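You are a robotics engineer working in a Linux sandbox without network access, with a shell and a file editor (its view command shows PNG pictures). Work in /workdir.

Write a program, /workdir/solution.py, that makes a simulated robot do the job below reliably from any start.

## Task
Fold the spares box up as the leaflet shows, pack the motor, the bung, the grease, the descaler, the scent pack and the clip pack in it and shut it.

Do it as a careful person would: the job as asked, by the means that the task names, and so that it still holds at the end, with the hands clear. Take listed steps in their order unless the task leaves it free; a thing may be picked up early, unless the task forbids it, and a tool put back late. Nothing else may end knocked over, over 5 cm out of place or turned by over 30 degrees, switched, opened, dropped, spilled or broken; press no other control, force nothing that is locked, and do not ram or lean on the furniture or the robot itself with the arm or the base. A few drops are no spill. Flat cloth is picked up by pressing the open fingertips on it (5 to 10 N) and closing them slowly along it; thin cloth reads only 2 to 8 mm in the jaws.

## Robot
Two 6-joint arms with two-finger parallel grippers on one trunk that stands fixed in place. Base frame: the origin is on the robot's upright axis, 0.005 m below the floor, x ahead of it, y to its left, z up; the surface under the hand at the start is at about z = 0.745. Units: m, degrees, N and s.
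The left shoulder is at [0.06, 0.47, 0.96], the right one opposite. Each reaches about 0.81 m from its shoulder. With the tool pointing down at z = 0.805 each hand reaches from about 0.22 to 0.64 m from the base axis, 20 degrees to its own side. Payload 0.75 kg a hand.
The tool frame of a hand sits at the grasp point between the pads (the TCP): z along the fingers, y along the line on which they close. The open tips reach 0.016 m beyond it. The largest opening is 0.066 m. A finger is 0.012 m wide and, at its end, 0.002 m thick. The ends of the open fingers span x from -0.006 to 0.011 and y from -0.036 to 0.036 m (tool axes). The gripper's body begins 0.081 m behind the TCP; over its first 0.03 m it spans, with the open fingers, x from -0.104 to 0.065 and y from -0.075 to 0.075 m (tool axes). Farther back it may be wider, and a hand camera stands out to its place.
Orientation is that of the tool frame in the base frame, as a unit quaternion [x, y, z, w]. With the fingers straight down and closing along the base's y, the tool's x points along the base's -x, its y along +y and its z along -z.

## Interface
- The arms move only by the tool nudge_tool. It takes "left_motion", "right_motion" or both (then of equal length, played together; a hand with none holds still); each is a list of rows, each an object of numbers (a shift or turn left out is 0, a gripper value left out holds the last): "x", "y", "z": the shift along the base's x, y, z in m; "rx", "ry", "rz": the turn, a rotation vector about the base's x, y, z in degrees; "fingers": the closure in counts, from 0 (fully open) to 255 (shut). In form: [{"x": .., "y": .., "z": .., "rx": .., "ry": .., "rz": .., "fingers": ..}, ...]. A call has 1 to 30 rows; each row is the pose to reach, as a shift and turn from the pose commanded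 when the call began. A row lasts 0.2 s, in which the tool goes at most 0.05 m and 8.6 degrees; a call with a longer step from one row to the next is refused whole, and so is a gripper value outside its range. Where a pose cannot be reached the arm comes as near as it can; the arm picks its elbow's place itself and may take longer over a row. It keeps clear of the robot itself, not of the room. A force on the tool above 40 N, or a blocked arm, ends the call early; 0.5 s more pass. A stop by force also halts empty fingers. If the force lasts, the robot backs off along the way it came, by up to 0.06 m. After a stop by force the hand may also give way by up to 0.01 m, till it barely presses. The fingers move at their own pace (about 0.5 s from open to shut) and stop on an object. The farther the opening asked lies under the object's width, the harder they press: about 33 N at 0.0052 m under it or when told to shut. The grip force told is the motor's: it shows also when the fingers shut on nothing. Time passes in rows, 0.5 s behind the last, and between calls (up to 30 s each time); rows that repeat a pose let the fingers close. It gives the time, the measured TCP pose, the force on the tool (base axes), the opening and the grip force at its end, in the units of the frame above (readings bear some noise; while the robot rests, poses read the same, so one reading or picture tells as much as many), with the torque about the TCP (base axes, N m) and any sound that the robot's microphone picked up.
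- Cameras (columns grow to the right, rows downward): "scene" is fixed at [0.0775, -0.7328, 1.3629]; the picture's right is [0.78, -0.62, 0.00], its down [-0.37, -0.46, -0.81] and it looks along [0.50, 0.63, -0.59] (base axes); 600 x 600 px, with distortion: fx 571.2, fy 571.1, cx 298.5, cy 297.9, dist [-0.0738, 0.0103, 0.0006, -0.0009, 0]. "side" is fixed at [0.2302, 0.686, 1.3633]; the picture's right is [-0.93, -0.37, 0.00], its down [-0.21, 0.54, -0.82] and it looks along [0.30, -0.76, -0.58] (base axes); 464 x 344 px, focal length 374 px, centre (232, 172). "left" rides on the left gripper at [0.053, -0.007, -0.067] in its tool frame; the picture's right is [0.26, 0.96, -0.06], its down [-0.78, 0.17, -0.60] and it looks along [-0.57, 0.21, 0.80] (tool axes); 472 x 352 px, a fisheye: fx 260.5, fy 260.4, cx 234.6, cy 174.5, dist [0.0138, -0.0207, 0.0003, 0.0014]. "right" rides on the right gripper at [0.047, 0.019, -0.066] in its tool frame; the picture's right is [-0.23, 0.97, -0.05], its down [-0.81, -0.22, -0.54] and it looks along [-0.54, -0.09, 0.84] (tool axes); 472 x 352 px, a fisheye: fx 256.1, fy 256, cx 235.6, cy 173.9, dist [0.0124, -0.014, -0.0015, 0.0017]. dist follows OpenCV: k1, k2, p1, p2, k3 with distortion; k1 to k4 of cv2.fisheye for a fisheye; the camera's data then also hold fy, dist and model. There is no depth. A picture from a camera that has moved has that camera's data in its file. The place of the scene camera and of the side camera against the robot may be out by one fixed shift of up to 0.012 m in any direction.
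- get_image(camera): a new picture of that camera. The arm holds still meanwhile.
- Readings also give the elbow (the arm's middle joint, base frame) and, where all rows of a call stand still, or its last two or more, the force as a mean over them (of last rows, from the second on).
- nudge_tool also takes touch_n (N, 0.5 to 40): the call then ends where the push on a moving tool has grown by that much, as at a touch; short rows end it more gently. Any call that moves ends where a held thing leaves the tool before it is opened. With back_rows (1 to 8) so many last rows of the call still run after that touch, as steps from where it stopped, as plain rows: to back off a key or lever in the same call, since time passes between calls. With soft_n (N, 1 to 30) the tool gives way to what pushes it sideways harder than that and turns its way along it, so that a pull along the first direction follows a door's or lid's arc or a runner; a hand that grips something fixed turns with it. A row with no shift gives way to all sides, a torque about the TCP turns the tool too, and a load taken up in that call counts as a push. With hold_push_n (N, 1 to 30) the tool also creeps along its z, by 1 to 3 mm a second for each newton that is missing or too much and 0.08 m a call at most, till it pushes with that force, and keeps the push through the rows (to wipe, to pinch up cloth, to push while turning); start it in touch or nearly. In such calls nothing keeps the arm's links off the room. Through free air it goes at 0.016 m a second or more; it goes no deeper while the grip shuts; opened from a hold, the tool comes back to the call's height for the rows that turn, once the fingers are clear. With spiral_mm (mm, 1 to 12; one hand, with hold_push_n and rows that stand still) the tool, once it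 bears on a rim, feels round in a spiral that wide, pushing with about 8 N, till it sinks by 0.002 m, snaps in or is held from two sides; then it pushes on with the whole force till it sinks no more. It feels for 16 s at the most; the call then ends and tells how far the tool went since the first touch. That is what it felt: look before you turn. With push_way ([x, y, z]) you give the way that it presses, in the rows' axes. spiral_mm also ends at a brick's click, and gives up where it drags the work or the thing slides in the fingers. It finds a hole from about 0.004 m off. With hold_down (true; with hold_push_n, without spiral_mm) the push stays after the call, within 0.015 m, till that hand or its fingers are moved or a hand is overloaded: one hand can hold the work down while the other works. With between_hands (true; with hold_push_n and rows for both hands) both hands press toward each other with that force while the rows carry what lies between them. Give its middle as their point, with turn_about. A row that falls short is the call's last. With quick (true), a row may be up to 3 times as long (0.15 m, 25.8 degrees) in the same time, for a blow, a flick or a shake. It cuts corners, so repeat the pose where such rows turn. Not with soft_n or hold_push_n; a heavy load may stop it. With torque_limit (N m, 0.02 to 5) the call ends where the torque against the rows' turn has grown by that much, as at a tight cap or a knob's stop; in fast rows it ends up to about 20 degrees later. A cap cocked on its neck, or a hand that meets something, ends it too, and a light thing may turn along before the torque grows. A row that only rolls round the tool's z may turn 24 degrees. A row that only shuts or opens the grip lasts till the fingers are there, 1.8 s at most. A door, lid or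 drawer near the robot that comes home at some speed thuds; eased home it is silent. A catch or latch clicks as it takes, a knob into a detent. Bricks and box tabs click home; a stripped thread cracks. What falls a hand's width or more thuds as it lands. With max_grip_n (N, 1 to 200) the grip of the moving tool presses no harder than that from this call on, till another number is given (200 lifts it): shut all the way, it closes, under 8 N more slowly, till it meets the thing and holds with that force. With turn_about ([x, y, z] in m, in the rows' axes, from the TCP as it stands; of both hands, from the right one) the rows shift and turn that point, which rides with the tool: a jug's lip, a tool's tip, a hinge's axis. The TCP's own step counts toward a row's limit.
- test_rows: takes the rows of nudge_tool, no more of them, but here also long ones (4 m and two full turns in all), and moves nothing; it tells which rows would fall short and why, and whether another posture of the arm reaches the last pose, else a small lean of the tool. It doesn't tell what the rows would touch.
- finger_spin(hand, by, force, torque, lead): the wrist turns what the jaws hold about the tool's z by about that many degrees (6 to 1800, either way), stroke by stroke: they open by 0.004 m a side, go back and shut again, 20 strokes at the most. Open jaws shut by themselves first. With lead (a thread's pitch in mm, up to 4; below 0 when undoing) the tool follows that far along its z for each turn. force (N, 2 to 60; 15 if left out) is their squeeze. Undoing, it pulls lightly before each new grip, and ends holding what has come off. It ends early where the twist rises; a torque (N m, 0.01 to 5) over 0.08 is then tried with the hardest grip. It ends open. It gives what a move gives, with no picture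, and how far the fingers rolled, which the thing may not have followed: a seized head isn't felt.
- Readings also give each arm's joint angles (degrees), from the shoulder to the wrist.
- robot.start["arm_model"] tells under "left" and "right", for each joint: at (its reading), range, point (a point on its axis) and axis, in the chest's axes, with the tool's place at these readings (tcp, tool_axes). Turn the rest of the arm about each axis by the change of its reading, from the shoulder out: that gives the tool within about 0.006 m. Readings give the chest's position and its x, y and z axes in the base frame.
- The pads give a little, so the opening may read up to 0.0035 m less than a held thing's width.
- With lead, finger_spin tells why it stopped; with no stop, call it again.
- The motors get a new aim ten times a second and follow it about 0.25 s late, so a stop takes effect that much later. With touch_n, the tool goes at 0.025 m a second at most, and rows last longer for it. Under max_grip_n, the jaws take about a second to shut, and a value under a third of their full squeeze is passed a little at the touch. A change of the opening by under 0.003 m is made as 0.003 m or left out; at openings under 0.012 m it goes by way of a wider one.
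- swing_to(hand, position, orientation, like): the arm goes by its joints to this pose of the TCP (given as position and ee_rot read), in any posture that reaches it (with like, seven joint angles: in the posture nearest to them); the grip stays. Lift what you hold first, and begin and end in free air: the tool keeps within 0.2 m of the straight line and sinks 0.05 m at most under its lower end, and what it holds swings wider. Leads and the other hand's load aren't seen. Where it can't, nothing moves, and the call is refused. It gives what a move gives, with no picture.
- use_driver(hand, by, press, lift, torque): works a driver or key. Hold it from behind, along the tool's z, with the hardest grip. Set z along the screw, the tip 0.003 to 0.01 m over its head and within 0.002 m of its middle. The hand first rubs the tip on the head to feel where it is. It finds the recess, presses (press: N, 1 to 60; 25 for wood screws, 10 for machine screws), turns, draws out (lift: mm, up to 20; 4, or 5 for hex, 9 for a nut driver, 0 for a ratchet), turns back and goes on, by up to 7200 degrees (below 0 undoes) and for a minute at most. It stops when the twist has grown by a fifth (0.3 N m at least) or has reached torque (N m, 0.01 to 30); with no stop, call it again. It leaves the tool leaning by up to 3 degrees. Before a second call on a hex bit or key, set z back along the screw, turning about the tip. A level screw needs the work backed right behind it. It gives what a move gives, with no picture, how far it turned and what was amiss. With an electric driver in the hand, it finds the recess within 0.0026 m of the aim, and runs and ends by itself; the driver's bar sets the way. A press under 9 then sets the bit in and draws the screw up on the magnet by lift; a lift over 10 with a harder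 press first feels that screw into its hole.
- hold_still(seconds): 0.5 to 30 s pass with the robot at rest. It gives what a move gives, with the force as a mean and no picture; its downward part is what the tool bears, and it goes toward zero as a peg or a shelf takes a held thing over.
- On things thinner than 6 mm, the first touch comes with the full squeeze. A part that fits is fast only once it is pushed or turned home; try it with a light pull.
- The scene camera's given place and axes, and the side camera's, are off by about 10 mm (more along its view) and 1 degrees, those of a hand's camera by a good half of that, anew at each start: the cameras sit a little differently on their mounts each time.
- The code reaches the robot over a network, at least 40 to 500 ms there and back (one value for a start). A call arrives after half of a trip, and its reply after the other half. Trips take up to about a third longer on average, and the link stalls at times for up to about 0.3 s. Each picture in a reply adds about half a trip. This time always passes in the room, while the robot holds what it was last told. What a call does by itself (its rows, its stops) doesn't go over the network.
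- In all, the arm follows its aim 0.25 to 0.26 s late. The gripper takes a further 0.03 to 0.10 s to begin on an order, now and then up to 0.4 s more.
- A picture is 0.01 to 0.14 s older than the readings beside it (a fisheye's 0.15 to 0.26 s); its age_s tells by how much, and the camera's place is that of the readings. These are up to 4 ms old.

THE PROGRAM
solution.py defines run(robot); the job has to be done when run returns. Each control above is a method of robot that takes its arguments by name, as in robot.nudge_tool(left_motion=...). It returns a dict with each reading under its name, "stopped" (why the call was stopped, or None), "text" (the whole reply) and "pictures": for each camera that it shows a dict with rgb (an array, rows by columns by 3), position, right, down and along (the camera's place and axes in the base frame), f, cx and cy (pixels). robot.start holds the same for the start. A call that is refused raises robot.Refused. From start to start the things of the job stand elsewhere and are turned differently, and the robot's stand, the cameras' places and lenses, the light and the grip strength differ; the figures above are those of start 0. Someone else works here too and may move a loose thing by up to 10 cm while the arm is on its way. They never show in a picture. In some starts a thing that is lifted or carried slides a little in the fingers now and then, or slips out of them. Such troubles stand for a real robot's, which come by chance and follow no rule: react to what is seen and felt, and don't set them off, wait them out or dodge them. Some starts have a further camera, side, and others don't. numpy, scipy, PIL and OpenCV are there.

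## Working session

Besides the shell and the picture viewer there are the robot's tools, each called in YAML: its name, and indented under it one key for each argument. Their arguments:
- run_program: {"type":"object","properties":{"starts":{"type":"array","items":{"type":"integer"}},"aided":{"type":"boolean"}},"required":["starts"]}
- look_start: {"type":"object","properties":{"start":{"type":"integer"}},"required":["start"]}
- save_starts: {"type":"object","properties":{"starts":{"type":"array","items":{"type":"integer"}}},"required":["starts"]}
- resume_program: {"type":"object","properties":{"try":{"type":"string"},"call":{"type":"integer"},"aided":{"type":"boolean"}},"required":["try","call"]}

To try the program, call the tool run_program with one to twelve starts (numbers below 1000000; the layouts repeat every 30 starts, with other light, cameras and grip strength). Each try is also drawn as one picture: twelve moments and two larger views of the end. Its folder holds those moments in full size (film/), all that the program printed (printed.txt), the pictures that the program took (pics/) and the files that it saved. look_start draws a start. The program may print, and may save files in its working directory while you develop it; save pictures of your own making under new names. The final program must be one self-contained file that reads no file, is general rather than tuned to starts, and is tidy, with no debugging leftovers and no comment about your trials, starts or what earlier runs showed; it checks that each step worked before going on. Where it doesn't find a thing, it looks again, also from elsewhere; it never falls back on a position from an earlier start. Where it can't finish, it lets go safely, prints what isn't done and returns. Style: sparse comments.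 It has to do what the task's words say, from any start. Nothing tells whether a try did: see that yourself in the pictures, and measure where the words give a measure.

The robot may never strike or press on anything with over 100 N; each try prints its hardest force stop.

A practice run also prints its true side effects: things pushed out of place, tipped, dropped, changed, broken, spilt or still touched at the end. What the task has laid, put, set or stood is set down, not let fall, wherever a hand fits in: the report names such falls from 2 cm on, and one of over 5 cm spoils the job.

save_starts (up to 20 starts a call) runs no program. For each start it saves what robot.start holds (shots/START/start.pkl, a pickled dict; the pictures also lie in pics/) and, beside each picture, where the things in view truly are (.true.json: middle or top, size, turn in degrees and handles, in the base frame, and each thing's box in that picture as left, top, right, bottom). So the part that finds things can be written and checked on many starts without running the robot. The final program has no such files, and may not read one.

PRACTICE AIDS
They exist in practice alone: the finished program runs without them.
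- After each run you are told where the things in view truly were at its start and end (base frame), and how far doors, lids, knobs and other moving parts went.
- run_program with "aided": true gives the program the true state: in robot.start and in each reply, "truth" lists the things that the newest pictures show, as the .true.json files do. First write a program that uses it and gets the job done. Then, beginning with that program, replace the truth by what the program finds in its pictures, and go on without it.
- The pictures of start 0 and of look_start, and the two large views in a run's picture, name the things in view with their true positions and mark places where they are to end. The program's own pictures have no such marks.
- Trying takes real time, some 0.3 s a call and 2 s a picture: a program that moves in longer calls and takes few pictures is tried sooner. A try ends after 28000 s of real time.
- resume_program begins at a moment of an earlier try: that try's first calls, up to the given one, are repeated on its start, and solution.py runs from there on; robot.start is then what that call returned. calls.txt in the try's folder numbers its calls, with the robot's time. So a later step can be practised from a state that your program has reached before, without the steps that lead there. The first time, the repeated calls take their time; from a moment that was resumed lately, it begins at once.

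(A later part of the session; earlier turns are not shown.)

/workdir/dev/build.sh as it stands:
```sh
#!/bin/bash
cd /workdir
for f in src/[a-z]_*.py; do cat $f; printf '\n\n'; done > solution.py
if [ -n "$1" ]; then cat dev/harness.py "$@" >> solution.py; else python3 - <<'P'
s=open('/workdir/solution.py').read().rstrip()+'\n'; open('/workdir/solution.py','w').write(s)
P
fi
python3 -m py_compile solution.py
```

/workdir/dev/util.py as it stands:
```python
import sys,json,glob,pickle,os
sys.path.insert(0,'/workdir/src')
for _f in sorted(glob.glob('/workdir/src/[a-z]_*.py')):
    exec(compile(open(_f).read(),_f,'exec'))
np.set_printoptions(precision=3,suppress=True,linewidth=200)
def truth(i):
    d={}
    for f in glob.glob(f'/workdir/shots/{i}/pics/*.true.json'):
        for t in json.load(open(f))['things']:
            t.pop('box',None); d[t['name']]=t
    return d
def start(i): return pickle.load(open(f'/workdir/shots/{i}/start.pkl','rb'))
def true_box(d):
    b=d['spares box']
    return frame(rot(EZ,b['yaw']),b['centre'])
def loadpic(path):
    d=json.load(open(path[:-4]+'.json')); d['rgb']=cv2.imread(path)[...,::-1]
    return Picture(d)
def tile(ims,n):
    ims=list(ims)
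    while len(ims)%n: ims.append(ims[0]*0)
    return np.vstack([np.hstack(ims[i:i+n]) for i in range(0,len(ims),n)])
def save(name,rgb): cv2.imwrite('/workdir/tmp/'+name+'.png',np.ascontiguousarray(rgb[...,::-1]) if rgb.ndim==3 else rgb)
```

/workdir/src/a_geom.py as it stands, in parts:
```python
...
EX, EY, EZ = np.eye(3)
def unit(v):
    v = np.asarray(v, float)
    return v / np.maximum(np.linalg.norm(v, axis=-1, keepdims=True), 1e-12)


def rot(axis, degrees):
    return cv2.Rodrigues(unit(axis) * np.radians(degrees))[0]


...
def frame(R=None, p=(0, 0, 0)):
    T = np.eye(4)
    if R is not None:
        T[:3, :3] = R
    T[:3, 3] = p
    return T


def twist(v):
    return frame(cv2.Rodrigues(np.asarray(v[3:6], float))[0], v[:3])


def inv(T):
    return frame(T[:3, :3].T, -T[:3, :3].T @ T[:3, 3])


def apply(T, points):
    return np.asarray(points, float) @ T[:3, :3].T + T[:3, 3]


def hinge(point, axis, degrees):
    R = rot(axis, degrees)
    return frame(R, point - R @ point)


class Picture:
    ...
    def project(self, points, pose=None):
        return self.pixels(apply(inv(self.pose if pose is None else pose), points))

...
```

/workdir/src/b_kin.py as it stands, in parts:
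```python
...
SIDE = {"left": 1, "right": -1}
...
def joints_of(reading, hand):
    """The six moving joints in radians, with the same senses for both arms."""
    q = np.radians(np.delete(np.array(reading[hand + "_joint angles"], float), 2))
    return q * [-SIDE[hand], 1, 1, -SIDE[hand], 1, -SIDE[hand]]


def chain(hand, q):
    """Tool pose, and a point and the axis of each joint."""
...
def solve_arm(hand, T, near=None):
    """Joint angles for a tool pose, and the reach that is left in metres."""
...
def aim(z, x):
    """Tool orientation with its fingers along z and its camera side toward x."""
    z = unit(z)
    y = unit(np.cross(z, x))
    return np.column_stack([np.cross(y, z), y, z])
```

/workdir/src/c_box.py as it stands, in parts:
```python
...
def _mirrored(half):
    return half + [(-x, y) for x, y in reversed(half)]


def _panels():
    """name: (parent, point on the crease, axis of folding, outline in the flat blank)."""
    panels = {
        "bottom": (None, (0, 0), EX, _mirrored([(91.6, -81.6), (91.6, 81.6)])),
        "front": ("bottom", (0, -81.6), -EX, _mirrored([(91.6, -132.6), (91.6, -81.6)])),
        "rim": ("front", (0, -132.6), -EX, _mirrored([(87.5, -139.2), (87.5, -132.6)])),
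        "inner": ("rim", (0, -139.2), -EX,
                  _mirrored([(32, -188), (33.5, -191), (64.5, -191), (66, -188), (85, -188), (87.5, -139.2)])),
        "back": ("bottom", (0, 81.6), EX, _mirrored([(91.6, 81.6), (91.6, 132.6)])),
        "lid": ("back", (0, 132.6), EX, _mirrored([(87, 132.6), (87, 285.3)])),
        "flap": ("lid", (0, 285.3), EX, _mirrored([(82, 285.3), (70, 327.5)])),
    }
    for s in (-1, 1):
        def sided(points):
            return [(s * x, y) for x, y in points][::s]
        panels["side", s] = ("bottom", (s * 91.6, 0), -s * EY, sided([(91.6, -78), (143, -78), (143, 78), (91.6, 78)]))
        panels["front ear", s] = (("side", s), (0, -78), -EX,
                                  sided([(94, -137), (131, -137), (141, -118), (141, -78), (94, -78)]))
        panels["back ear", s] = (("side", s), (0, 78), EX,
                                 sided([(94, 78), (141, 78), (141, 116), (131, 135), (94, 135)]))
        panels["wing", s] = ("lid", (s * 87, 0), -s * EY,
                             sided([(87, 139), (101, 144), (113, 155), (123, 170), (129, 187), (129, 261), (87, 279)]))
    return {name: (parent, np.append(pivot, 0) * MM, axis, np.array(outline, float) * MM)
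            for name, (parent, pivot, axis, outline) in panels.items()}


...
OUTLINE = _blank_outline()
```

```bash
cd /workdir && python3 - <<'E'
s=open('src/c_box.py').read()
s=s.replace("_mirrored([(91.6, -132.6), (91.6, -81.6)])","_mirrored([(93.2, -132.6), (93.2, -81.6)])")
s=s.replace("[(87.5, -139.2), (87.5, -132.6)]","[(89.3, -139.2), (89.3, -132.6)]")
s=s.replace("[(32, -188), (33.5, -191), (64.5, -191), (66, -188), (85, -188), (87.5, -139.2)]","[(33, -188.3), (35, -191.4), (66, -191.4), (68, -188.3), (86.6, -188.3), (89.3, -139.2)]")
s=s.replace("(70, 327.5)","(70, 328.8)")
s=s.replace("[(94, -137), (131, -137), (141, -118), (141, -78), (94, -78)]","[(95, -137.5), (131.2, -137.5), (141.2, -118), (141.2, -78), (95, -78)]")
s=s.replace("[(94, 78), (141, 78), (141, 116), (131, 135), (94, 135)]","[(95, 78), (141.2, 78), (141.2, 116.5), (131, 135.8), (95, 135.8)]")
s=s.replace("[(87, 139), (101, 144), (113, 155), (123, 170), (129, 187), (129, 261), (87, 279)]","[(87, 137.4), (101.5, 142.7), (113.5, 155.3), (123, 170.8), (130, 187.3),\n                                    (130, 262.3), (87, 279.7)]")
open('src/c_box.py','w').write(s)
E
python3 dev/an1.py >/dev/null; cat > dev/an3.py <<'E'
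exec(open('/workdir/dev/util.py').read())
F=pickle.load(open('tmp/fits.pkl','rb'))
def grav(h,q):
    T,pts,ax=chain(h,q)
    ms=[(0.79,pts[1]+.7*(pts[2]-pts[1]),1),(0.32,pts[2]+.35*(pts[3]-pts[2]),2),(0.41,pts[2]+.84*(pts[3]-pts[2]),3),(0.115,pts[3]+T[:3,2]*.047,4),(0.6,apply(T,[-0.015,0,-0.09]),5)]
    return np.array([sum(ax[j]@np.cross(c-pts[j],-9.81*m*EZ) for m,c,k in ms if k>=j) for j in range(6)])
DATA={}
for run,i in (('004_start0',0),('004_start21',21)):
    B=true_box(truth(i)); L=pickle.load(open(f'runs/{run}/log.pkl','rb'))
    for h in SIDE:
        fs=sorted(glob.glob(f'runs/{run}/pics/*_{h}.png'))[1:]
        idx=[k for k,(n,kw,r) in enumerate(L) if n=='get_image' and kw['camera']==h]
        rows=[];lq=None
        for f,k in zip(fs,idx):
            r=L[k-1][2];q=joints_of(r,h);p=loadpic(f)
            sg=np.sign(q-lq) if lq is not None else np.zeros(6);lq=q
            if f not in F: continue
            C,res,good,tgt,nn=F[f]
            if np.median(abs(res))>.35 or good.sum()<100: continue
            keep=abs(res)<1
            T=frame(Rotation.from_quat(r[h+'_ee_rot']).as_matrix(),r[h+'_position'])
            fun=lambda x:((p.project(OUTLINE[0][good][keep],C@twist(x))-tgt[keep])*nn[keep]).sum(1)
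            J=np.array([(fun(e*1e-5)-fun(e*0))/1e-5 for e in np.eye(6)]).T
            cov=np.linalg.inv(J.T@J)*1.5**2+np.diag([.0005**2]*3+[.002**2]*3)
            rows.append(dict(q=q,T=T,M=inv(T)@p.pose,C=C,W=np.linalg.cholesky(np.linalg.inv(cov)).T,sg=sg,pose=p.pose))
        M=frame(Rotation.from_matrix([r['M'][:3,:3] for r in rows]).mean().as_matrix(),np.mean([r['M'][:3,3] for r in rows],0))
        for r in rows:
            r['q']=solve_arm(h,r['pose']@inv(M),r['q'])[0]; r['g']=grav(h,r['q'])
        DATA[run,h]=(B,M,rows)
        print(run,h,len(rows),'mount std',np.std([r['M'][:3,3] for r in rows],0)*1000)
pickle.dump(DATA,open('tmp/data.pkl','wb'))
E
python3 dev/an3.py; cat > dev/an4.py <<'E'
exec(open('/workdir/dev/util.py').read())
DATA=pickle.load(open('tmp/data.pkl','rb'))
np.set_printoptions(precision=2)
D=np.radians(1)
groups=dict(box=[.01]*3+[D*.01,D*.01,D],off=[3*D]*6,cam=[.005]*3+[2*D]*3,comp=[.0001*D,.2*D,.3*D,2*D,2*D,5*D],back=[.5*D]*6,play=[.0001*D,.0001*D,.0001*D,D,D,D],gain=[.02]*6,tilt=[2*D]*2)
for use in (['box','off','cam'],['box','off','cam','comp'],['box','off','cam','comp','back'],['box','off','cam','comp','play'],['box','off','cam','comp','play','back','gain','tilt']):
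  print('=====',use)
  for (run,h),(B,M,rows) in DATA.items():
    sig=np.concatenate([groups[g] for g in use])
    def parts(x):
        x=x*sig;o={g:np.zeros(len(v)) for g,v in groups.items()};k=0
        for g in use:o[g]=x[k:k+len(groups[g])];k+=len(groups[g])
        return o
    def errs(x):
        o=parts(x);E=[]
        for r in rows:
            q=r['q']*(1+o['gain'])+o['off']+o['comp']*r['g']+o['back']*r['sg']+o['play']*np.tanh(r['g']/.03)
            C=inv(B@twist(o['box']+np.r_[0,0,0,o['tilt'],0]))@chain(h,q)[0]@M@twist(o['cam']);d=inv(r['C'])@C
            E.append(np.r_[d[:3,3],cv2.Rodrigues(d[:3,:3])[0].ravel()])
        return np.array(E)
    s=least_squares(lambda x:np.r_[np.concatenate([r['W']@e for r,e in zip(rows,errs(x))]),x],np.zeros(len(sig)),loss='soft_l1')
    E=errs(s.x);o=parts(s.x)
    print(run,h,'cost',round(s.cost),'err',np.median(abs(E[:,:3]),0)*1500,np.degrees(np.median(abs(E[:,3:]),0))*1.5)
    if len(use)>4 and use[4]=='play':print('    ',*[f"{g} {np.r_[o[g][:3]*1000,np.degrees(o[g][3:])] if g in('box','cam') else np.degrees(o[g])}" for g in use])
E
python3 dev/an4.py
```

```text
004_start0 left 30 mount std [0.168 0.156 0.141]
004_start0 right 30 mount std [0.127 0.17  0.12 ]
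004_start21 left 29 mount std [0.158 0.164 0.165]
004_start21 right 28 mount std [0.126 0.175 0.17 ]
===== ['box', 'off', 'cam']
004_start0 left cost 39 err [1.18 1.25 0.69] [0.15 0.25 0.13]
004_start0 right cost 63 err [1.87 1.51 0.52] [0.18 0.27 0.14]
004_start21 left cost 33 err [0.95 1.75 0.45] [0.24 0.16 0.12]
004_start21 right cost 56 err [1.33 1.4  0.76] [0.15 0.28 0.11]
===== ['box', 'off', 'cam', 'comp']
004_start0 left cost 35 err [0.91 0.96 0.69] [0.17 0.21 0.09]
004_start0 right cost 55 err [1.88 0.83 0.63] [0.16 0.2  0.1 ]
004_start21 left cost 30 err [0.97 1.66 0.58] [0.22 0.16 0.13]
004_start21 right cost 49 err [1.39 1.29 0.97] [0.17 0.21 0.12]
===== ['box', 'off', 'cam', 'comp', 'back']
004_start0 left cost 34 err [0.9  1.02 0.65] [0.17 0.18 0.11]
004_start0 right cost 52 err [1.84 0.87 0.75] [0.15 0.23 0.11]
004_start21 left cost 30 err [0.95 1.64 0.63] [0.22 0.17 0.14]
004_start21 right cost 48 err [1.3  1.24 0.94] [0.16 0.23 0.1 ]
===== ['box', 'off', 'cam', 'comp', 'play']
004_start0 left cost 34 err [0.89 0.99 0.65] [0.18 0.2  0.09]
     box [ 1.75  1.91  0.51 -0.    0.   -0.31] off [-0.08 -0.15  0.18  0.46 -1.08  2.52] cam [ 1.9   0.96 -1.11 -0.2  -0.27  0.57] comp [ 0.    0.02  0.03 -0.37  0.11 -1.6 ] play [-0.   -0.    0.   -0.01 -0.04  0.08]
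004_start0 right cost 55 err [1.87 0.86 0.62] [0.16 0.19 0.09]
     box [ 2.82 -1.69  1.11  0.01  0.01  0.12] off [ 1.99 -0.13 -0.2  -5.11 -1.43  0.51] cam [ 1.86  2.41  0.2  -0.15  0.14  0.02] comp [-0.    0.06  0.02 -0.09 -0.11  1.91] play [ 0.   -0.   -0.    0.01  0.02  0.03]
004_start21 left cost 30 err [0.95 1.6  0.62] [0.23 0.15 0.12]
     box [ 5.63 -4.58  0.19  0.   -0.   -0.21] off [ 0.77  0.16 -0.51 -3.37 -1.64 -2.75] cam [-4.33 -2.08  2.23  0.23  0.15 -0.43] comp [ 0.   -0.04  0.09  0.14 -0.2  -0.01] play [ 0.    0.   -0.   -0.05 -0.02  0.01]
004_start21 right cost 48 err [1.35 1.36 1.02] [0.16 0.21 0.1 ]
     box [-4.57 -3.57 -3.28  0.01  0.01 -0.21] off [ 0.35  0.53 -0.64 -1.79  1.5   0.49] cam [ 3.62  1.95 -2.14  0.11 -0.08 -0.27] comp [-0.    0.02  0.14  0.34  0.35  0.82] play [-0.    0.   -0.   -0.03  0.07  0.07]
===== ['box', 'off', 'cam', 'comp', 'play', 'back', 'gain', 'tilt']
004_start0 left cost 22 err [0.93 1.03 0.64] [0.15 0.15 0.09]
     box [ 0.94  1.25 -2.7   0.   -0.   -0.17] off [-0.13  0.26 -0.03  0.35 -1.08  2.35] cam [ 1.73  0.61 -0.28 -0.18 -0.35  0.47] comp [ 0.    0.    0.06 -0.04  0.01 -0.81] play [ 0.    0.    0.   -0.02 -0.01  0.06] back [-0.01 -0.01  0.    0.    0.   -0.01] gain [ 0.01  0.06  0.04 -0.01 -0.01 -0.01] tilt [-0.06  0.47]
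004_start0 right cost 22 err [0.72 0.65 0.61] [0.11 0.1  0.04]
     box [ 3.14  0.2  -0.1  -0.   -0.    0.01] off [ 2.12  0.54  0.06 -4.93 -1.43  0.58] cam [ 1.82  1.88  0.48 -0.23  0.23  0.11] comp [-0.    0.03 -0.06 -0.07 -0.09  0.78] play [-0.   -0.   -0.    0.03 -0.01  0.03] back [-0.02  0.02  0.01  0.02 -0.01  0.  ] gain [-0.16 -0.4  -0.18 -0.02 -0.05 -0.01] tilt [0.24 0.43]
004_start21 left cost 25 err [0.81 1.59 0.54] [0.2  0.16 0.11]
     box [ 5.01 -3.37 -1.66 -0.   -0.   -0.25] off [ 0.85  0.24 -0.28 -3.32 -1.64 -2.68] cam [-4.2  -2.15  2.67  0.27  0.17 -0.4 ] comp [ 0.   -0.07  0.09  0.2  -0.08  0.93] play [ 0.   -0.    0.   -0.01 -0.01  0.  ] back [-0.    0.01  0.    0.02  0.    0.  ] gain [ 0.07  0.32 -0.03 -0.02 -0.05  0.01] tilt [ 0.2  -0.03]
004_start21 right cost 16 err [0.74 0.51 0.56] [0.11 0.1  0.05]
     box [-4.95 -1.84 -2.64  0.   -0.   -0.35] off [ 0.43  1.08 -0.75 -1.51  1.66  0.5 ] cam [ 3.09  1.91 -3.05  0.01  0.07 -0.11] comp [ 0.   -0.    0.06 -0.1  -0.14  0.39] play [ 0.    0.    0.   -0.01  0.02 -0.01] back [0.   0.01 0.02 0.   0.01 0.  ] gain [-0.13 -0.11  0.03 -0.04  0.    0.01] tilt [0.31 0.63]
```

```bash
cd /workdir && cat > dev/e2.py <<'E'
def experiment(robot):
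    def swing(h, T):
        return robot.swing_to(hand=h, position=T[:3, 3].tolist(), orientation=Rotation.from_matrix(T[:3, :3]).as_quat().tolist())
    T = frame(aim(-EZ, -EX), [0.42, -0.15, 0.86])
    r = swing('right', T)
    p0 = T[:3, 3].copy()
    def rep(tag, r):
        print(tag, r['time_s'], (np.array(r['right_position']) - p0) * 1000, r['right_joint angles'], r['right_force'])
    rep('swing', r)
    for t in (0.5, 0.5, 1, 2, 5): rep('hold', robot.hold_still(seconds=t))
    for ax, d in (('z', .002),) * 5 + (('z', -.002),) * 6 + (('z', .02), ('z', 0), ('z', 0), ('z', -.02), ('z', 0), ('z', 0)):
        rep(f'{ax}{d}', robot.nudge_tool(right_motion=[{ax: d}]))
    z = unit([0.5, -0.9, -0.55])
    swing('left', frame(aim(z, -EZ), [0.34, 0.06, 0.90]))
    swing('right', frame(aim(-EZ, rot(EZ, 39 + 165) @ -EX), p0))
    for f, sgn in ((0, -1), (255, 1)):
        robot.nudge_tool(right_motion=[{'fingers': f}])
        for k in range(16):
            if k: robot.nudge_tool(right_motion=[{'rz': sgn * 22}] * 3)
            robot.get_image(camera='left')
            if k % 4 == 0: robot.get_image(camera='scene'); robot.get_image(camera='right')
E
dev/build.sh dev/e2.py
```

```text
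(no output)
```

run_program:
  starts: [0]

```text
start 0: the program ran to its end; ended at 85 s after 105 calls; force stops 0; side effects: none; picture: runs/005_start0/film.png
truly, at the start (base frame, m): spares box middle [0.449, -0.099, 0.746], turned -7.0 degrees; motor middle [0.711, 0.199, 0.761], turned -169.0 degrees; spares box inside top [0.449, -0.097, 0.748], turned -7.0 degrees; bung middle [0.517, -0.365, 0.756], turned -32.0 degrees; grease middle [0.347, -0.419, 0.757], turned 35.0 degrees; descaler middle [0.472, 0.325, 0.757], turned -125.0 degrees; scent pack middle [0.461, 0.253, 0.758], turned -16.0 degrees; clip pack middle [0.549, -0.453, 0.753], turned 55.0 degrees; spares box left front ear middle [0.319, -0.191, 0.746], turned to -0.0 degrees (shut 90.0, open 0.0); spares box inner wall middle [0.428, -0.262, 0.746], turned to -0.0 degrees (shut 90.0, open 0.0); spares box wall top middle [0.432, -0.234, 0.746], turned to -0.0 degrees (shut 90.0, open 0.0); spares box front wall middle [0.436, -0.205, 0.746], turned to -0.0 degrees (shut 90.0, open 0.0); spares box left back ear middle [0.347, 0.022, 0.746], turned to 0.0 degrees (shut 90.0, open 0.0); spares box left lid wing middle [0.37, 0.125, 0.746], turned to 0.0 degrees (shut 90.0, open 0.0); spares box left side middle [0.333, -0.084, 0.746], turned to 0.0 degrees (shut 90.0, open 0.0); spares box right front ear middle [0.552, -0.22, 0.746], turned to -0.0 degrees (shut 90.0, open 0.0)
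truly, at the end (base frame, m): spares box middle [0.449, -0.099, 0.746], turned -7.0 degrees; motor middle [0.711, 0.199, 0.761], turned -169.0 degrees; spares box inside top [0.449, -0.097, 0.748], turned -7.0 degrees; bung middle [0.517, -0.365, 0.756], turned -32.0 degrees; grease middle [0.347, -0.419, 0.757], turned 35.0 degrees; descaler middle [0.472, 0.325, 0.757], turned -125.0 degrees; scent pack middle [0.461, 0.253, 0.758], turned -16.0 degrees; clip pack middle [0.549, -0.453, 0.753], turned 55.0 degrees; spares box front wall middle [0.436, -0.205, 0.746], turned to -0.0 degrees (shut 90.0, open 0.0); spares box wall top middle [0.432, -0.234, 0.746], turned to -0.0 degrees (shut 90.0, open 0.0); spares box left side middle [0.333, -0.084, 0.746], turned to 0.0 degrees (shut 90.0, open 0.0); spares box left front ear middle [0.319, -0.191, 0.746], turned to -0.0 degrees (shut 90.0, open 0.0); spares box inner wall middle [0.428, -0.262, 0.746], turned to -0.0 degrees (shut 90.0, open 0.0); spares box left back ear middle [0.347, 0.022, 0.746], turned to 0.0 degrees (shut 90.0, open 0.0); spares box left lid wing middle [0.37, 0.125, 0.746], turned to 0.0 degrees (shut 90.0, open 0.0); spares box right side middle [0.565, -0.114, 0.746], turned to 0.0 degrees (shut 90.0, open 0.0)
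truly, parts that move: spares box left front ear turns from 90 (shut) to 0 (open) degrees: -0 at the start, -0 to -0 on the way, -0 at the end; spares box inner wall turns from 90 (shut) to 0 (open) degrees: -0 at the start, -0 to -0 on the way, -0 at the end; spares box wall top turns from 90 (shut) to 0 (open) degrees: -0 at the start, -0 to -0 on the way, -0 at the end; spares box front wall turns from 90 (shut) to 0 (open) degrees: -0 at the start, -0 to -0 on the way, -0 at the end; spares box left back ear turns from 90 (shut) to 0 (open) degrees: 0 at the start, 0 to 0 on the way, 0 at the end; spares box left lid wing turns from 90 (shut) to 0 (open) degrees: 0 at the start, 0 to 0 on the way, 0 at the end; spares box left side turns from 90 (shut) to 0 (open) degrees: 0 at the start, 0 to 0 on the way, 0 at the end; spares box right front ear turns from 90 (shut) to 0 (open) degrees: -0 at the start, -0 to -0 on the way, -0 at the end
swing 1.4 [-4.1 -6.3 -7.7] [41.4, 32.1, 0.0, 83.7, 0.0, 65.8, 41.3] [-5.4, -5.4, 1.4]
hold 2.6 [-3.1 -6.2 -8.4] [41.4, 32.3, 0.0, 83.5, -0.1, 65.8, 41.3] [-6.0, -5.5, 1.1]
hold 3.7 [-3.1 -6.2 -8.4] [41.4, 32.3, 0.0, 83.5, -0.1, 65.8, 41.3] [-5.0, -6.2, 1.5]
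hold 5.3 [-3.1 -6.2 -8.4] [41.4, 32.3, 0.0, 83.5, -0.1, 65.8, 41.3] [-5.4, -6.5, 0.7]
hold 8.0 [-3.1 -6.2 -8.4] [41.4, 32.3, 0.0, 83.5, -0.1, 65.8, 41.3] [-5.7, -6.3, 1.6]
hold 13.7 [-3.1 -6.1 -8.4] [41.4, 32.3, 0.0, 83.5, -0.1, 65.8, 41.3] [-5.7, -6.0, 0.5]
z0.002 14.5 [-3.  -6.  -8.3] [41.4, 32.3, 0.0, 83.5, -0.1, 65.8, 41.3] [-5.2, -4.8, 0.2]
z0.002 15.4 [-3.1 -5.9 -7.3] [41.4, 32.3, 0.0, 83.3, -0.1, 66.1, 41.3] [-4.8, -5.2, -0.9]
z0.002 16.2 [-3.3 -5.9 -6.5] [41.4, 32.3, 0.0, 83.1, -0.1, 66.4, 41.3] [-3.0, -3.4, -1.6]
z0.002 17.0 [-3.5 -6.2 -5.6] [41.4, 32.3, 0.0, 82.9, -0.1, 66.8, 41.3] [-2.8, -2.7, -1.1]
z0.002 17.9 [-3.2 -6.  -4.5] [41.4, 32.3, 0.0, 82.7, -0.1, 67.2, 41.3] [-2.9, -3.0, -1.9]
z-0.002 18.7 [-3.2 -5.9 -4.5] [41.4, 32.3, 0.0, 82.7, -0.1, 67.1, 41.3] [0.8, -1.0, -0.4]
z-0.002 19.6 [-2.7 -5.5 -4.5] [41.4, 32.3, 0.0, 82.7, -0.1, 67.0, 41.3] [-0.6, -0.7, -0.9]
z-0.002 20.4 [-2.  -5.  -4.3] [41.4, 32.3, 0.0, 82.7, -0.1, 66.7, 41.3] [-1.7, -1.4, 0.4]
z-0.002 21.2 [-1.3 -4.1 -4.3] [41.4, 32.3, 0.0, 82.7, -0.1, 66.4, 41.3] [-0.5, -1.6, 0.0]
z-0.002 22.1 [ 0.  -3.  -4.9] [41.4, 32.3, 0.0, 82.8, -0.1, 65.7, 41.3] [1.7, 0.1, 2.7]
z-0.002 22.9 [ 0.1 -2.9 -6.6] [41.4, 32.5, 0.0, 82.8, -0.1, 65.5, 41.3] [-0.4, 0.1, 2.1]
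z0.02 23.8 [-4.9 -6.5 -2.5] [41.5, 32.3, 0.0, 82.3, -0.1, 68.1, 41.4] [0.8, 0.1, -3.5]
z0 24.6 [-5.  -6.6 -2.3] [41.5, 32.3, 0.0, 82.3, -0.1, 68.2, 41.4] [1.6, -0.2, -3.5]
z0 25.5 [-5.  -6.6 -2.3] [41.5, 32.3, 0.0, 82.3, -0.1, 68.2, 41.4] [-0.5, 0.2, -3.5]
z-0.02 26.4 [-0.3 -2.4 -6.4] [41.5, 32.4, 0.0, 82.8, -0.1, 65.5, 41.4] [0.8, -0.5, 1.9]
z0 27.2 [-0.3 -2.4 -6.8] [41.5, 32.4, 0.0, 82.9, -0.1, 65.4, 41.4] [0.1, -1.0, 2.0]
z0 28.1 [-0.3 -2.4 -6.8] [41.5, 32.4, 0.0, 82.9, -0.1, 65.4, 41.4] [0.7, 0.9, 3.3]
real time 74
```

```bash
cd /workdir && cat > dev/an5.py <<'E'
exec(open('/workdir/dev/util.py').read())
def grav(h,q):
    T,pts,ax=chain(h,q)
    ms=[(0.79,pts[1]+.7*(pts[2]-pts[1]),1),(0.32,pts[2]+.35*(pts[3]-pts[2]),2),(0.41,pts[2]+.84*(pts[3]-pts[2]),3),(0.115,pts[3]+T[:3,2]*.047,4),(0.6,apply(T,[-0.015,0,-0.09]),5)]
    return np.array([sum(ax[j]@np.cross(c-pts[j],-9.81*m*EZ) for m,c,k in ms if k>=j) for j in range(6)])
for run in ('004_start0','004_start21'):
    L=pickle.load(open(f'runs/{run}/log.pkl','rb'))
    last={h:joints_of(L[0][2],h) for h in SIDE}
    D={h:[] for h in SIDE}
    for i,(n,kw,r) in enumerate(L[:-1]):
        if n=='swing_to' and 'refused' not in r:
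            h=kw['hand'];T=frame(Rotation.from_quat(kw['orientation']).as_matrix(),kw['position'])
            if L[i+1][0]=='hold_still':
                r2=L[i+1][2]
                q=joints_of(r2,h);qc=solve_arm(h,T,q)[0];Tt,pts,ax=chain(h,q)
                tau=np.cross(ax,Tt[:3,3]-pts)@r2[h+'_mean force']+ax@r2[h+'_wrist_torque']
                D[h].append([q-qc,q-last[h],tau,grav(h,q)])
            last[h]=joints_of(r,h)
    for h in D:
        d=np.array(D[h]);print(run,h)
        for j in range(6):
            m=abs(d[:,1,j])>np.radians(2)
            e,s,tau,g=d[m,:,j].T;s=np.sign(s)
            A=np.c_[e,g];c=np.linalg.lstsq(A,tau,rcond=None)[0]
            A2=np.c_[g,s,s*abs(g)];c2=np.linalg.lstsq(A2,np.degrees(e),rcond=None)[0]
            print(j,'kp,g',c,np.std(tau-A@c).round(2),'| err=g,s,s|g|',c2,np.std(np.degrees(e)-A2@c2).round(2),'mean g',g.mean().round(2))
E
python3 dev/an5.py; python3 - <<'E'
exec(open('/workdir/dev/util.py').read())
fs=sorted(glob.glob('runs/005_start0/pics/*_left.png'))[1:]
save('a',tile([loadpic(f).rgb for f in fs[::2]],4))
E
```

```text
004_start0 left
0 kp,g [11.172  0.   ] 0.59 | err=g,s,s|g| [ 0.    -0.174  0.   ] 0.1 mean g 0.0
1 kp,g [-1.95   0.084] 0.53 | err=g,s,s|g| [ 0.171 -0.048 -0.097] 0.08 mean g 6.38
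2 kp,g [284.192  -0.656] 0.82 | err=g,s,s|g| [ 0.159 -0.32  -0.027] 0.13 mean g 3.33
3 kp,g [10.862  0.266] 0.2 | err=g,s,s|g| [ 0.821  0.078 -0.752] 0.29 mean g 0.03
4 kp,g [95.762  1.183] 1.62 | err=g,s,s|g| [ 0.516 -0.057  0.251] 0.16 mean g 0.13
5 kp,g [ 7.158 -0.241] 0.06 | err=g,s,s|g| [-2.749 -0.22  -2.641] 0.23 mean g 0.01
004_start0 right
0 kp,g [33.602  0.   ] 0.46 | err=g,s,s|g| [ 0.  -0.3  0. ] 0.08 mean g 0.0
1 kp,g [10.584  0.021] 0.28 | err=g,s,s|g| [ 0.168 -0.106 -0.088] 0.07 mean g 5.84
2 kp,g [265.702  -0.63 ] 0.57 | err=g,s,s|g| [ 0.154 -0.456  0.025] 0.1 mean g 3.18
3 kp,g [-4.758  0.255] 0.19 | err=g,s,s|g| [ 1.126 -0.122  0.213] 0.16 mean g -0.08
4 kp,g [-112.707    3.432] 1.18 | err=g,s,s|g| [ 0.836 -0.062 -0.111] 0.16 mean g 0.1
5 kp,g [ 8.307 -0.658] 0.07 | err=g,s,s|g| [ 3.118 -0.428  0.334] 0.23 mean g -0.0
004_start21 left
0 kp,g [26.881  0.   ] 0.51 | err=g,s,s|g| [ 0.    -0.211  0.   ] 0.08 mean g 0.0
1 kp,g [10.182  0.037] 0.53 | err=g,s,s|g| [ 0.167 -0.037 -0.105] 0.09 mean g 5.66
2 kp,g [229.589  -0.625] 0.61 | err=g,s,s|g| [ 0.179 -0.695  0.074] 0.15 mean g 3.18
3 kp,g [-20.345   0.405] 0.22 | err=g,s,s|g| [ 0.675  0.078 -0.627] 0.16 mean g 0.11
4 kp,g [-284.091    5.53 ] 1.04 | err=g,s,s|g| [ 0.853 -0.058  0.209] 0.16 mean g 0.07
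5 kp,g [ 8.43  -0.036] 0.04 | err=g,s,s|g| [-0.979 -0.242 -2.32 ] 0.18 mean g 0.01
004_start21 right
0 kp,g [54.606  0.   ] 0.63 | err=g,s,s|g| [ 0.    -0.225  0.   ] 0.11 mean g 0.0
1 kp,g [-0.452  0.072] 0.64 | err=g,s,s|g| [ 0.172 -0.207 -0.077] 0.09 mean g 7.0
2 kp,g [247.847  -0.509] 1.32 | err=g,s,s|g| [ 0.148 -0.146 -0.069] 0.22 mean g 3.36
3 kp,g [1.327 0.167] 0.17 | err=g,s,s|g| [-0.287  0.033 -1.794] 0.24 mean g -0.07
4 kp,g [2.882 1.532] 1.76 | err=g,s,s|g| [ 0.568 -0.1    0.354] 0.2 mean g 0.11
5 kp,g [9.687 0.26 ] 0.06 | err=g,s,s|g| [-1.964 -0.378  4.499] 0.26 mean g -0.01
```

View /workdir/tmp/a.png

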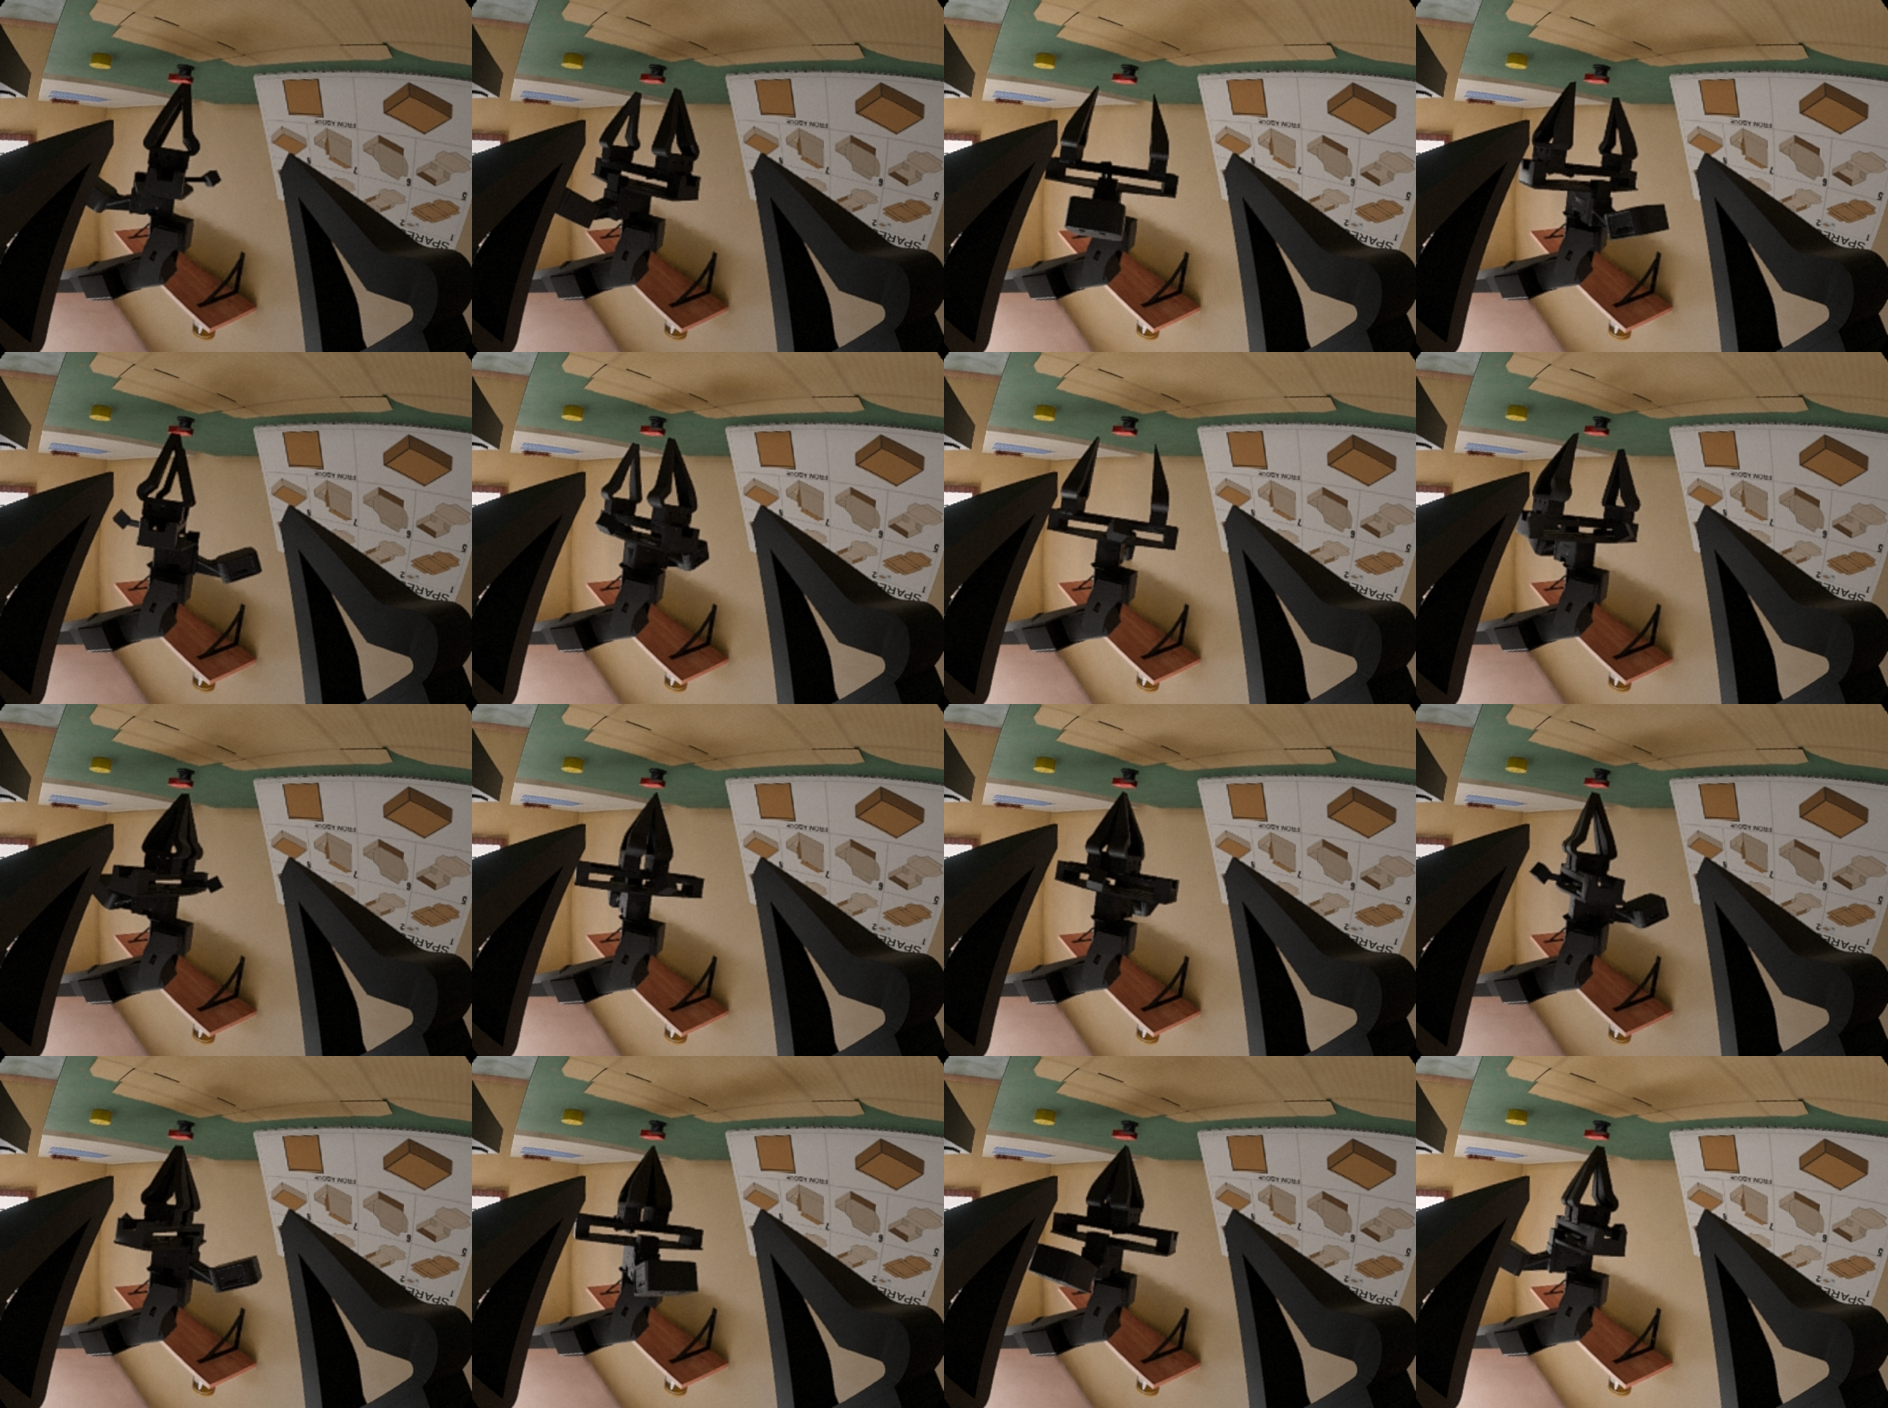

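```bash
cd /workdir && cat > dev/an6.py <<'E'
exec(open('/workdir/dev/util.py').read())
DATA=pickle.load(open('tmp/data.pkl','rb'))
np.set_printoptions(precision=2)
D=np.radians(1)
groups=dict(base=[.004]*3+[D*.5,D*.5,D*.1],off=[2*D,D,D,3*D,3*D,3*D],cam=[.004]*3+[.4*D]*3,comp=[.0001*D,.2*D,.3*D,D,D,D],gain=[.01]*6,links=[.002]*3,bend=[.3*D]*6)
def model(h,q,g,o):
    q=q*(1+o['gain'])+o['off']+o['comp']*g
    T,pts,ax=chain(h,q)
    T[:3,3]+=o['links'][0]*unit(pts[2]-pts[1])+o['links'][1]*ax[3]+o['links'][2]*ax[1]
    b=o['bend']
    for p,a,t in ((pts[3],np.cross(ax[4],ax[5]),b[0]),(pts[3],np.cross(ax[3],ax[4]),b[1]),(pts[2],np.cross(ax[2],ax[3]),b[2]),(pts[2],pts[2]-pts[1],b[3]),(pts[1],np.cross(ax[1],pts[2]-pts[1]),b[4]),(pts[1],np.cross(ax[0],ax[1]),b[5])):
        if t: T=hinge(p,a,np.degrees(t))@T
    S=frame(None,pts[0])
    return S@twist(o['base'])@inv(S)@T
CAL={}
for use in (['off','cam'],['base','off','cam'],['off','cam','gain'],['off','cam','comp'],['off','cam','links'],['off','cam','bend'],['base','off','cam','gain']):
  print('=====',use)
  for run in ('004_start0','004_start21'):
    sig=np.concatenate([groups[g] for g in use]);n=len(sig)
    def parts(x):
        x=x*sig;o={g:np.zeros(len(v)) for g,v in groups.items()};k=0
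        for g in use:o[g]=x[k:k+len(groups[g])];k+=len(groups[g])
        return o
    def errs(x,W=True):
        E=[]
        for i,h in enumerate(SIDE):
            B,M,rows=DATA[run,h];o=parts(x[i*n:i*n+n]);Bi=inv(B@twist(x[-6:]*[.0004,.0004,.0004,1e-5,1e-5,.3*D]));Mc=M@twist(o['cam'])
            for r in rows:
                d=inv(r['C'])@Bi@model(h,r['q'],r['g'],o)@Mc
                e=np.r_[d[:3,3],(d[2,1]-d[1,2])/2,(d[0,2]-d[2,0])/2,(d[1,0]-d[0,1])/2];E.append(r['W']@e if W else e)
        return np.array(E)
    s=least_squares(lambda x:np.r_[errs(x).ravel()*2,x],np.zeros(2*n+6),loss='soft_l1',max_nfev=12)
    E=errs(s.x,False)
    print(run,'cost',round(s.cost),'err',np.median(abs(E[:,:3]),0)*1500,np.degrees(np.median(abs(E[:,3:]),0))*1.5)
    for i,h in enumerate(SIDE):
        o=parts(s.x[i*n:i*n+n]);CAL[run,h]=(o,DATA[run,h][1]@twist(o['cam']))
        if len(use)>2:print('    ',*[f"{g} {np.r_[o[g][:3]*1000,np.degrees(o[g][3:])] if g in('base','cam','links') else np.degrees(o[g])}" for g in use])
pickle.dump(CAL,open('tmp/cal.pkl','wb'))
E
python3 dev/an6.py
```

```text
===== ['off', 'cam']
004_start0 cost 388 err [1.85 1.32 0.76] [0.23 0.34 0.17]
004_start21 cost 510 err [2.18 2.07 0.94] [0.17 0.25 0.14]
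===== ['base', 'off', 'cam']
004_start0 cost 157 err [0.98 0.94 0.64] [0.1  0.14 0.09]
     base [-3.93 -2.03 -0.61 -0.05 -0.53 -0.  ] off [-0.01  0.38  0.21  0.33 -1.08  2.95] cam [ 1.25  0.5  -0.41 -0.15 -0.    0.02]
     base [-4.89  2.14 -0.37 -0.32 -0.37  0.  ] off [ 1.9   0.39 -0.33 -4.93 -1.43  0.53] cam [ 1.76  1.66  1.56 -0.25  0.23  0.11]
004_start21 cost 169 err [0.82 0.91 0.65] [0.13 0.12 0.1 ]
     base [-5.64  4.88  0.45 -0.17  0.13  0.  ] off [ 0.8  -0.03 -0.28 -3.26 -1.62 -3.1 ] cam [-3.88 -2.35  3.07  0.27 -0.09 -0.11]
     base [ 5.61  3.22  0.52 -0.31 -0.77  0.  ] off [ 0.54  0.78 -0.13 -1.46  1.67  0.51] cam [ 3.42  1.64 -3.77 -0.02  0.01 -0.02]
===== ['off', 'cam', 'gain']
004_start0 cost 355 err [1.76 1.27 0.85] [0.25 0.31 0.14]
     off [-0.26 -0.13  0.04  0.47 -1.05  2.84] cam [ 0.65  0.63 -0.04 -0.13  0.05  0.08] gain [0.02 0.25 0.12 0.01 0.04 0.  ]
     off [ 2.36  0.25 -0.19 -5.19 -1.5   1.04] cam [ 3.02  2.18  1.07 -0.13  0.15  0.08] gain [-0.15  0.22  0.01  0.08  0.02  0.03]
004_start21 cost 445 err [1.87 1.82 0.77] [0.19 0.28 0.16]
     off [ 1.08 -0.88  1.21 -3.36 -1.68 -3.13] cam [-3.76 -2.31  1.33  0.13 -0.12 -0.13] gain [ 0.48  0.24 -0.18 -0.01 -0.05  0.11]
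     off [ 0.37  1.44 -1.14 -1.87  1.89  0.22] cam [ 2.99  4.14 -4.02  0.2  -0.02 -0.04] gain [-0.22 -0.21 -0.08  0.2  -0.11  0.01]
===== ['off', 'cam', 'comp']
004_start0 cost 355 err [1.88 1.26 0.8 ] [0.28 0.32 0.13]
     off [-0.35 -0.24  0.22  0.51 -1.1   2.71] cam [ 0.52  0.83 -0.71 -0.11  0.03  0.07] comp [-0.    0.03  0.03 -0.55  0.    0.32]
     off [ 2.28 -0.26  0.09 -5.18 -1.49  1.  ] cam [ 2.81  2.14  1.69 -0.11  0.18  0.1 ] comp [ 0.    0.06 -0.01 -0.09  0.    0.57]
004_start21 cost 467 err [1.96 2.03 0.85] [0.21 0.26 0.12]
     off [ 0.72 -0.83  0.31 -3.46 -1.81 -3.05] cam [-3.72 -2.09  0.23  0.21 -0.06 -0.08] comp [-0.    0.04  0.13  0.5   0.07  0.18]
     off [ 0.19  1.3  -0.86 -1.97  1.75  0.25] cam [ 3.    3.96 -3.63  0.19 -0.01 -0.03] comp [ 0.   -0.   -0.12 -0.74  0.61  0.27]
===== ['off', 'cam', 'links']
004_start0 cost 307 err [1.86 0.82 0.87] [0.2  0.26 0.15]
     off [-0.05  0.05  0.26  0.48 -1.07  2.98] cam [ 0.85  0.31 -0.17 -0.19  0.08  0.1 ] links [ 1.01 -0.75 -2.63]
     off [ 1.87  0.44 -0.29 -5.23 -1.45  0.66] cam [ 2.49  1.51  1.68 -0.22  0.13  0.05] links [ 0.39 -1.55  3.84]
004_start21 cost 540 err [2.45 2.38 0.8 ] [0.23 0.28 0.17]
     off [ 0.77 -0.33  0.56 -3.47 -1.85 -3.12] cam [-3.6  -1.41 -1.2   0.15 -0.08 -0.11] links [-0.84 -0.8   0.1 ]
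     off [ 0.17  0.58 -0.58 -1.88  1.79  0.07] cam [ 1.91  2.29 -0.04  0.11  0.05  0.02] links [1.01 0.86 0.49]
===== ['off', 'cam', 'bend']
004_start0 cost 335 err [1.59 1.03 0.72] [0.23 0.29 0.16]
     off [-0.51  0.01  0.26  0.18 -1.08  2.91] cam [ 0.8   0.62 -0.51 -0.16  0.04  0.07] bend [-0.06 -0.   -0.06  0.13 -0.1  -0.27]
     off [ 2.22  0.28 -0.11 -4.7  -1.47  0.77] cam [ 2.51  1.8   1.22 -0.22  0.16  0.08] bend [ 0.02 -0.16 -0.16  0.    0.1   0.56]
004_start21 cost 464 err [1.79 1.72 0.82] [0.21 0.24 0.13]
     off [ 0.71 -0.53  0.7  -3.32 -1.86 -3.03] cam [-3.97 -1.53 -0.06  0.2  -0.09 -0.1 ] bend [-0.09 -0.01 -0.11  0.01  0.11  0.37]
     off [ 0.14  1.24 -1.22 -1.61  1.85  0.16] cam [ 3.08  3.5  -3.34  0.14 -0.01 -0.03] bend [-0.02  0.02 -0.1  -0.03  0.07  0.4 ]
===== ['base', 'off', 'cam', 'gain']
004_start0 cost 184 err [0.94 0.99 0.53] [0.12 0.15 0.1 ]
     base [-2.37 -1.25  0.09  0.09 -0.37 -0.  ] off [-0.14  0.01  0.25  0.37 -1.08  2.75] cam [ 0.76  0.38 -0.01 -0.13 -0.03  0.02] gain [ 0.05  0.15  0.06  0.02 -0.   -0.01]
     base [-2.75  1.96 -0.39 -0.24 -0.23  0.01] off [ 2.02  0.17  0.09 -4.98 -1.48  0.63] cam [ 2.26  1.89  1.07 -0.19  0.16  0.08] gain [-0.01  0.1  -0.08 -0.   -0.03  0.04]
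004_start21 cost 177 err [0.94 1.06 0.6 ] [0.13 0.12 0.08]
     base [-4.66  3.99 -0.73 -0.17  0.12  0.  ] off [ 0.88 -0.24  0.13 -3.28 -1.62 -3.05] cam [-3.78 -2.14  2.44  0.24 -0.09 -0.1 ] gain [ 0.08 -0.06 -0.11  0.    0.02  0.02]
     base [ 5.75  2.82  1.59 -0.49 -0.73  0.  ] off [ 0.7   0.85 -0.33 -1.38  1.63  0.54] cam [ 3.92  1.63 -3.8  -0.05 -0.02 -0.04] gain [-0.18 -0.1   0.05  0.05  0.03 -0.01]
```

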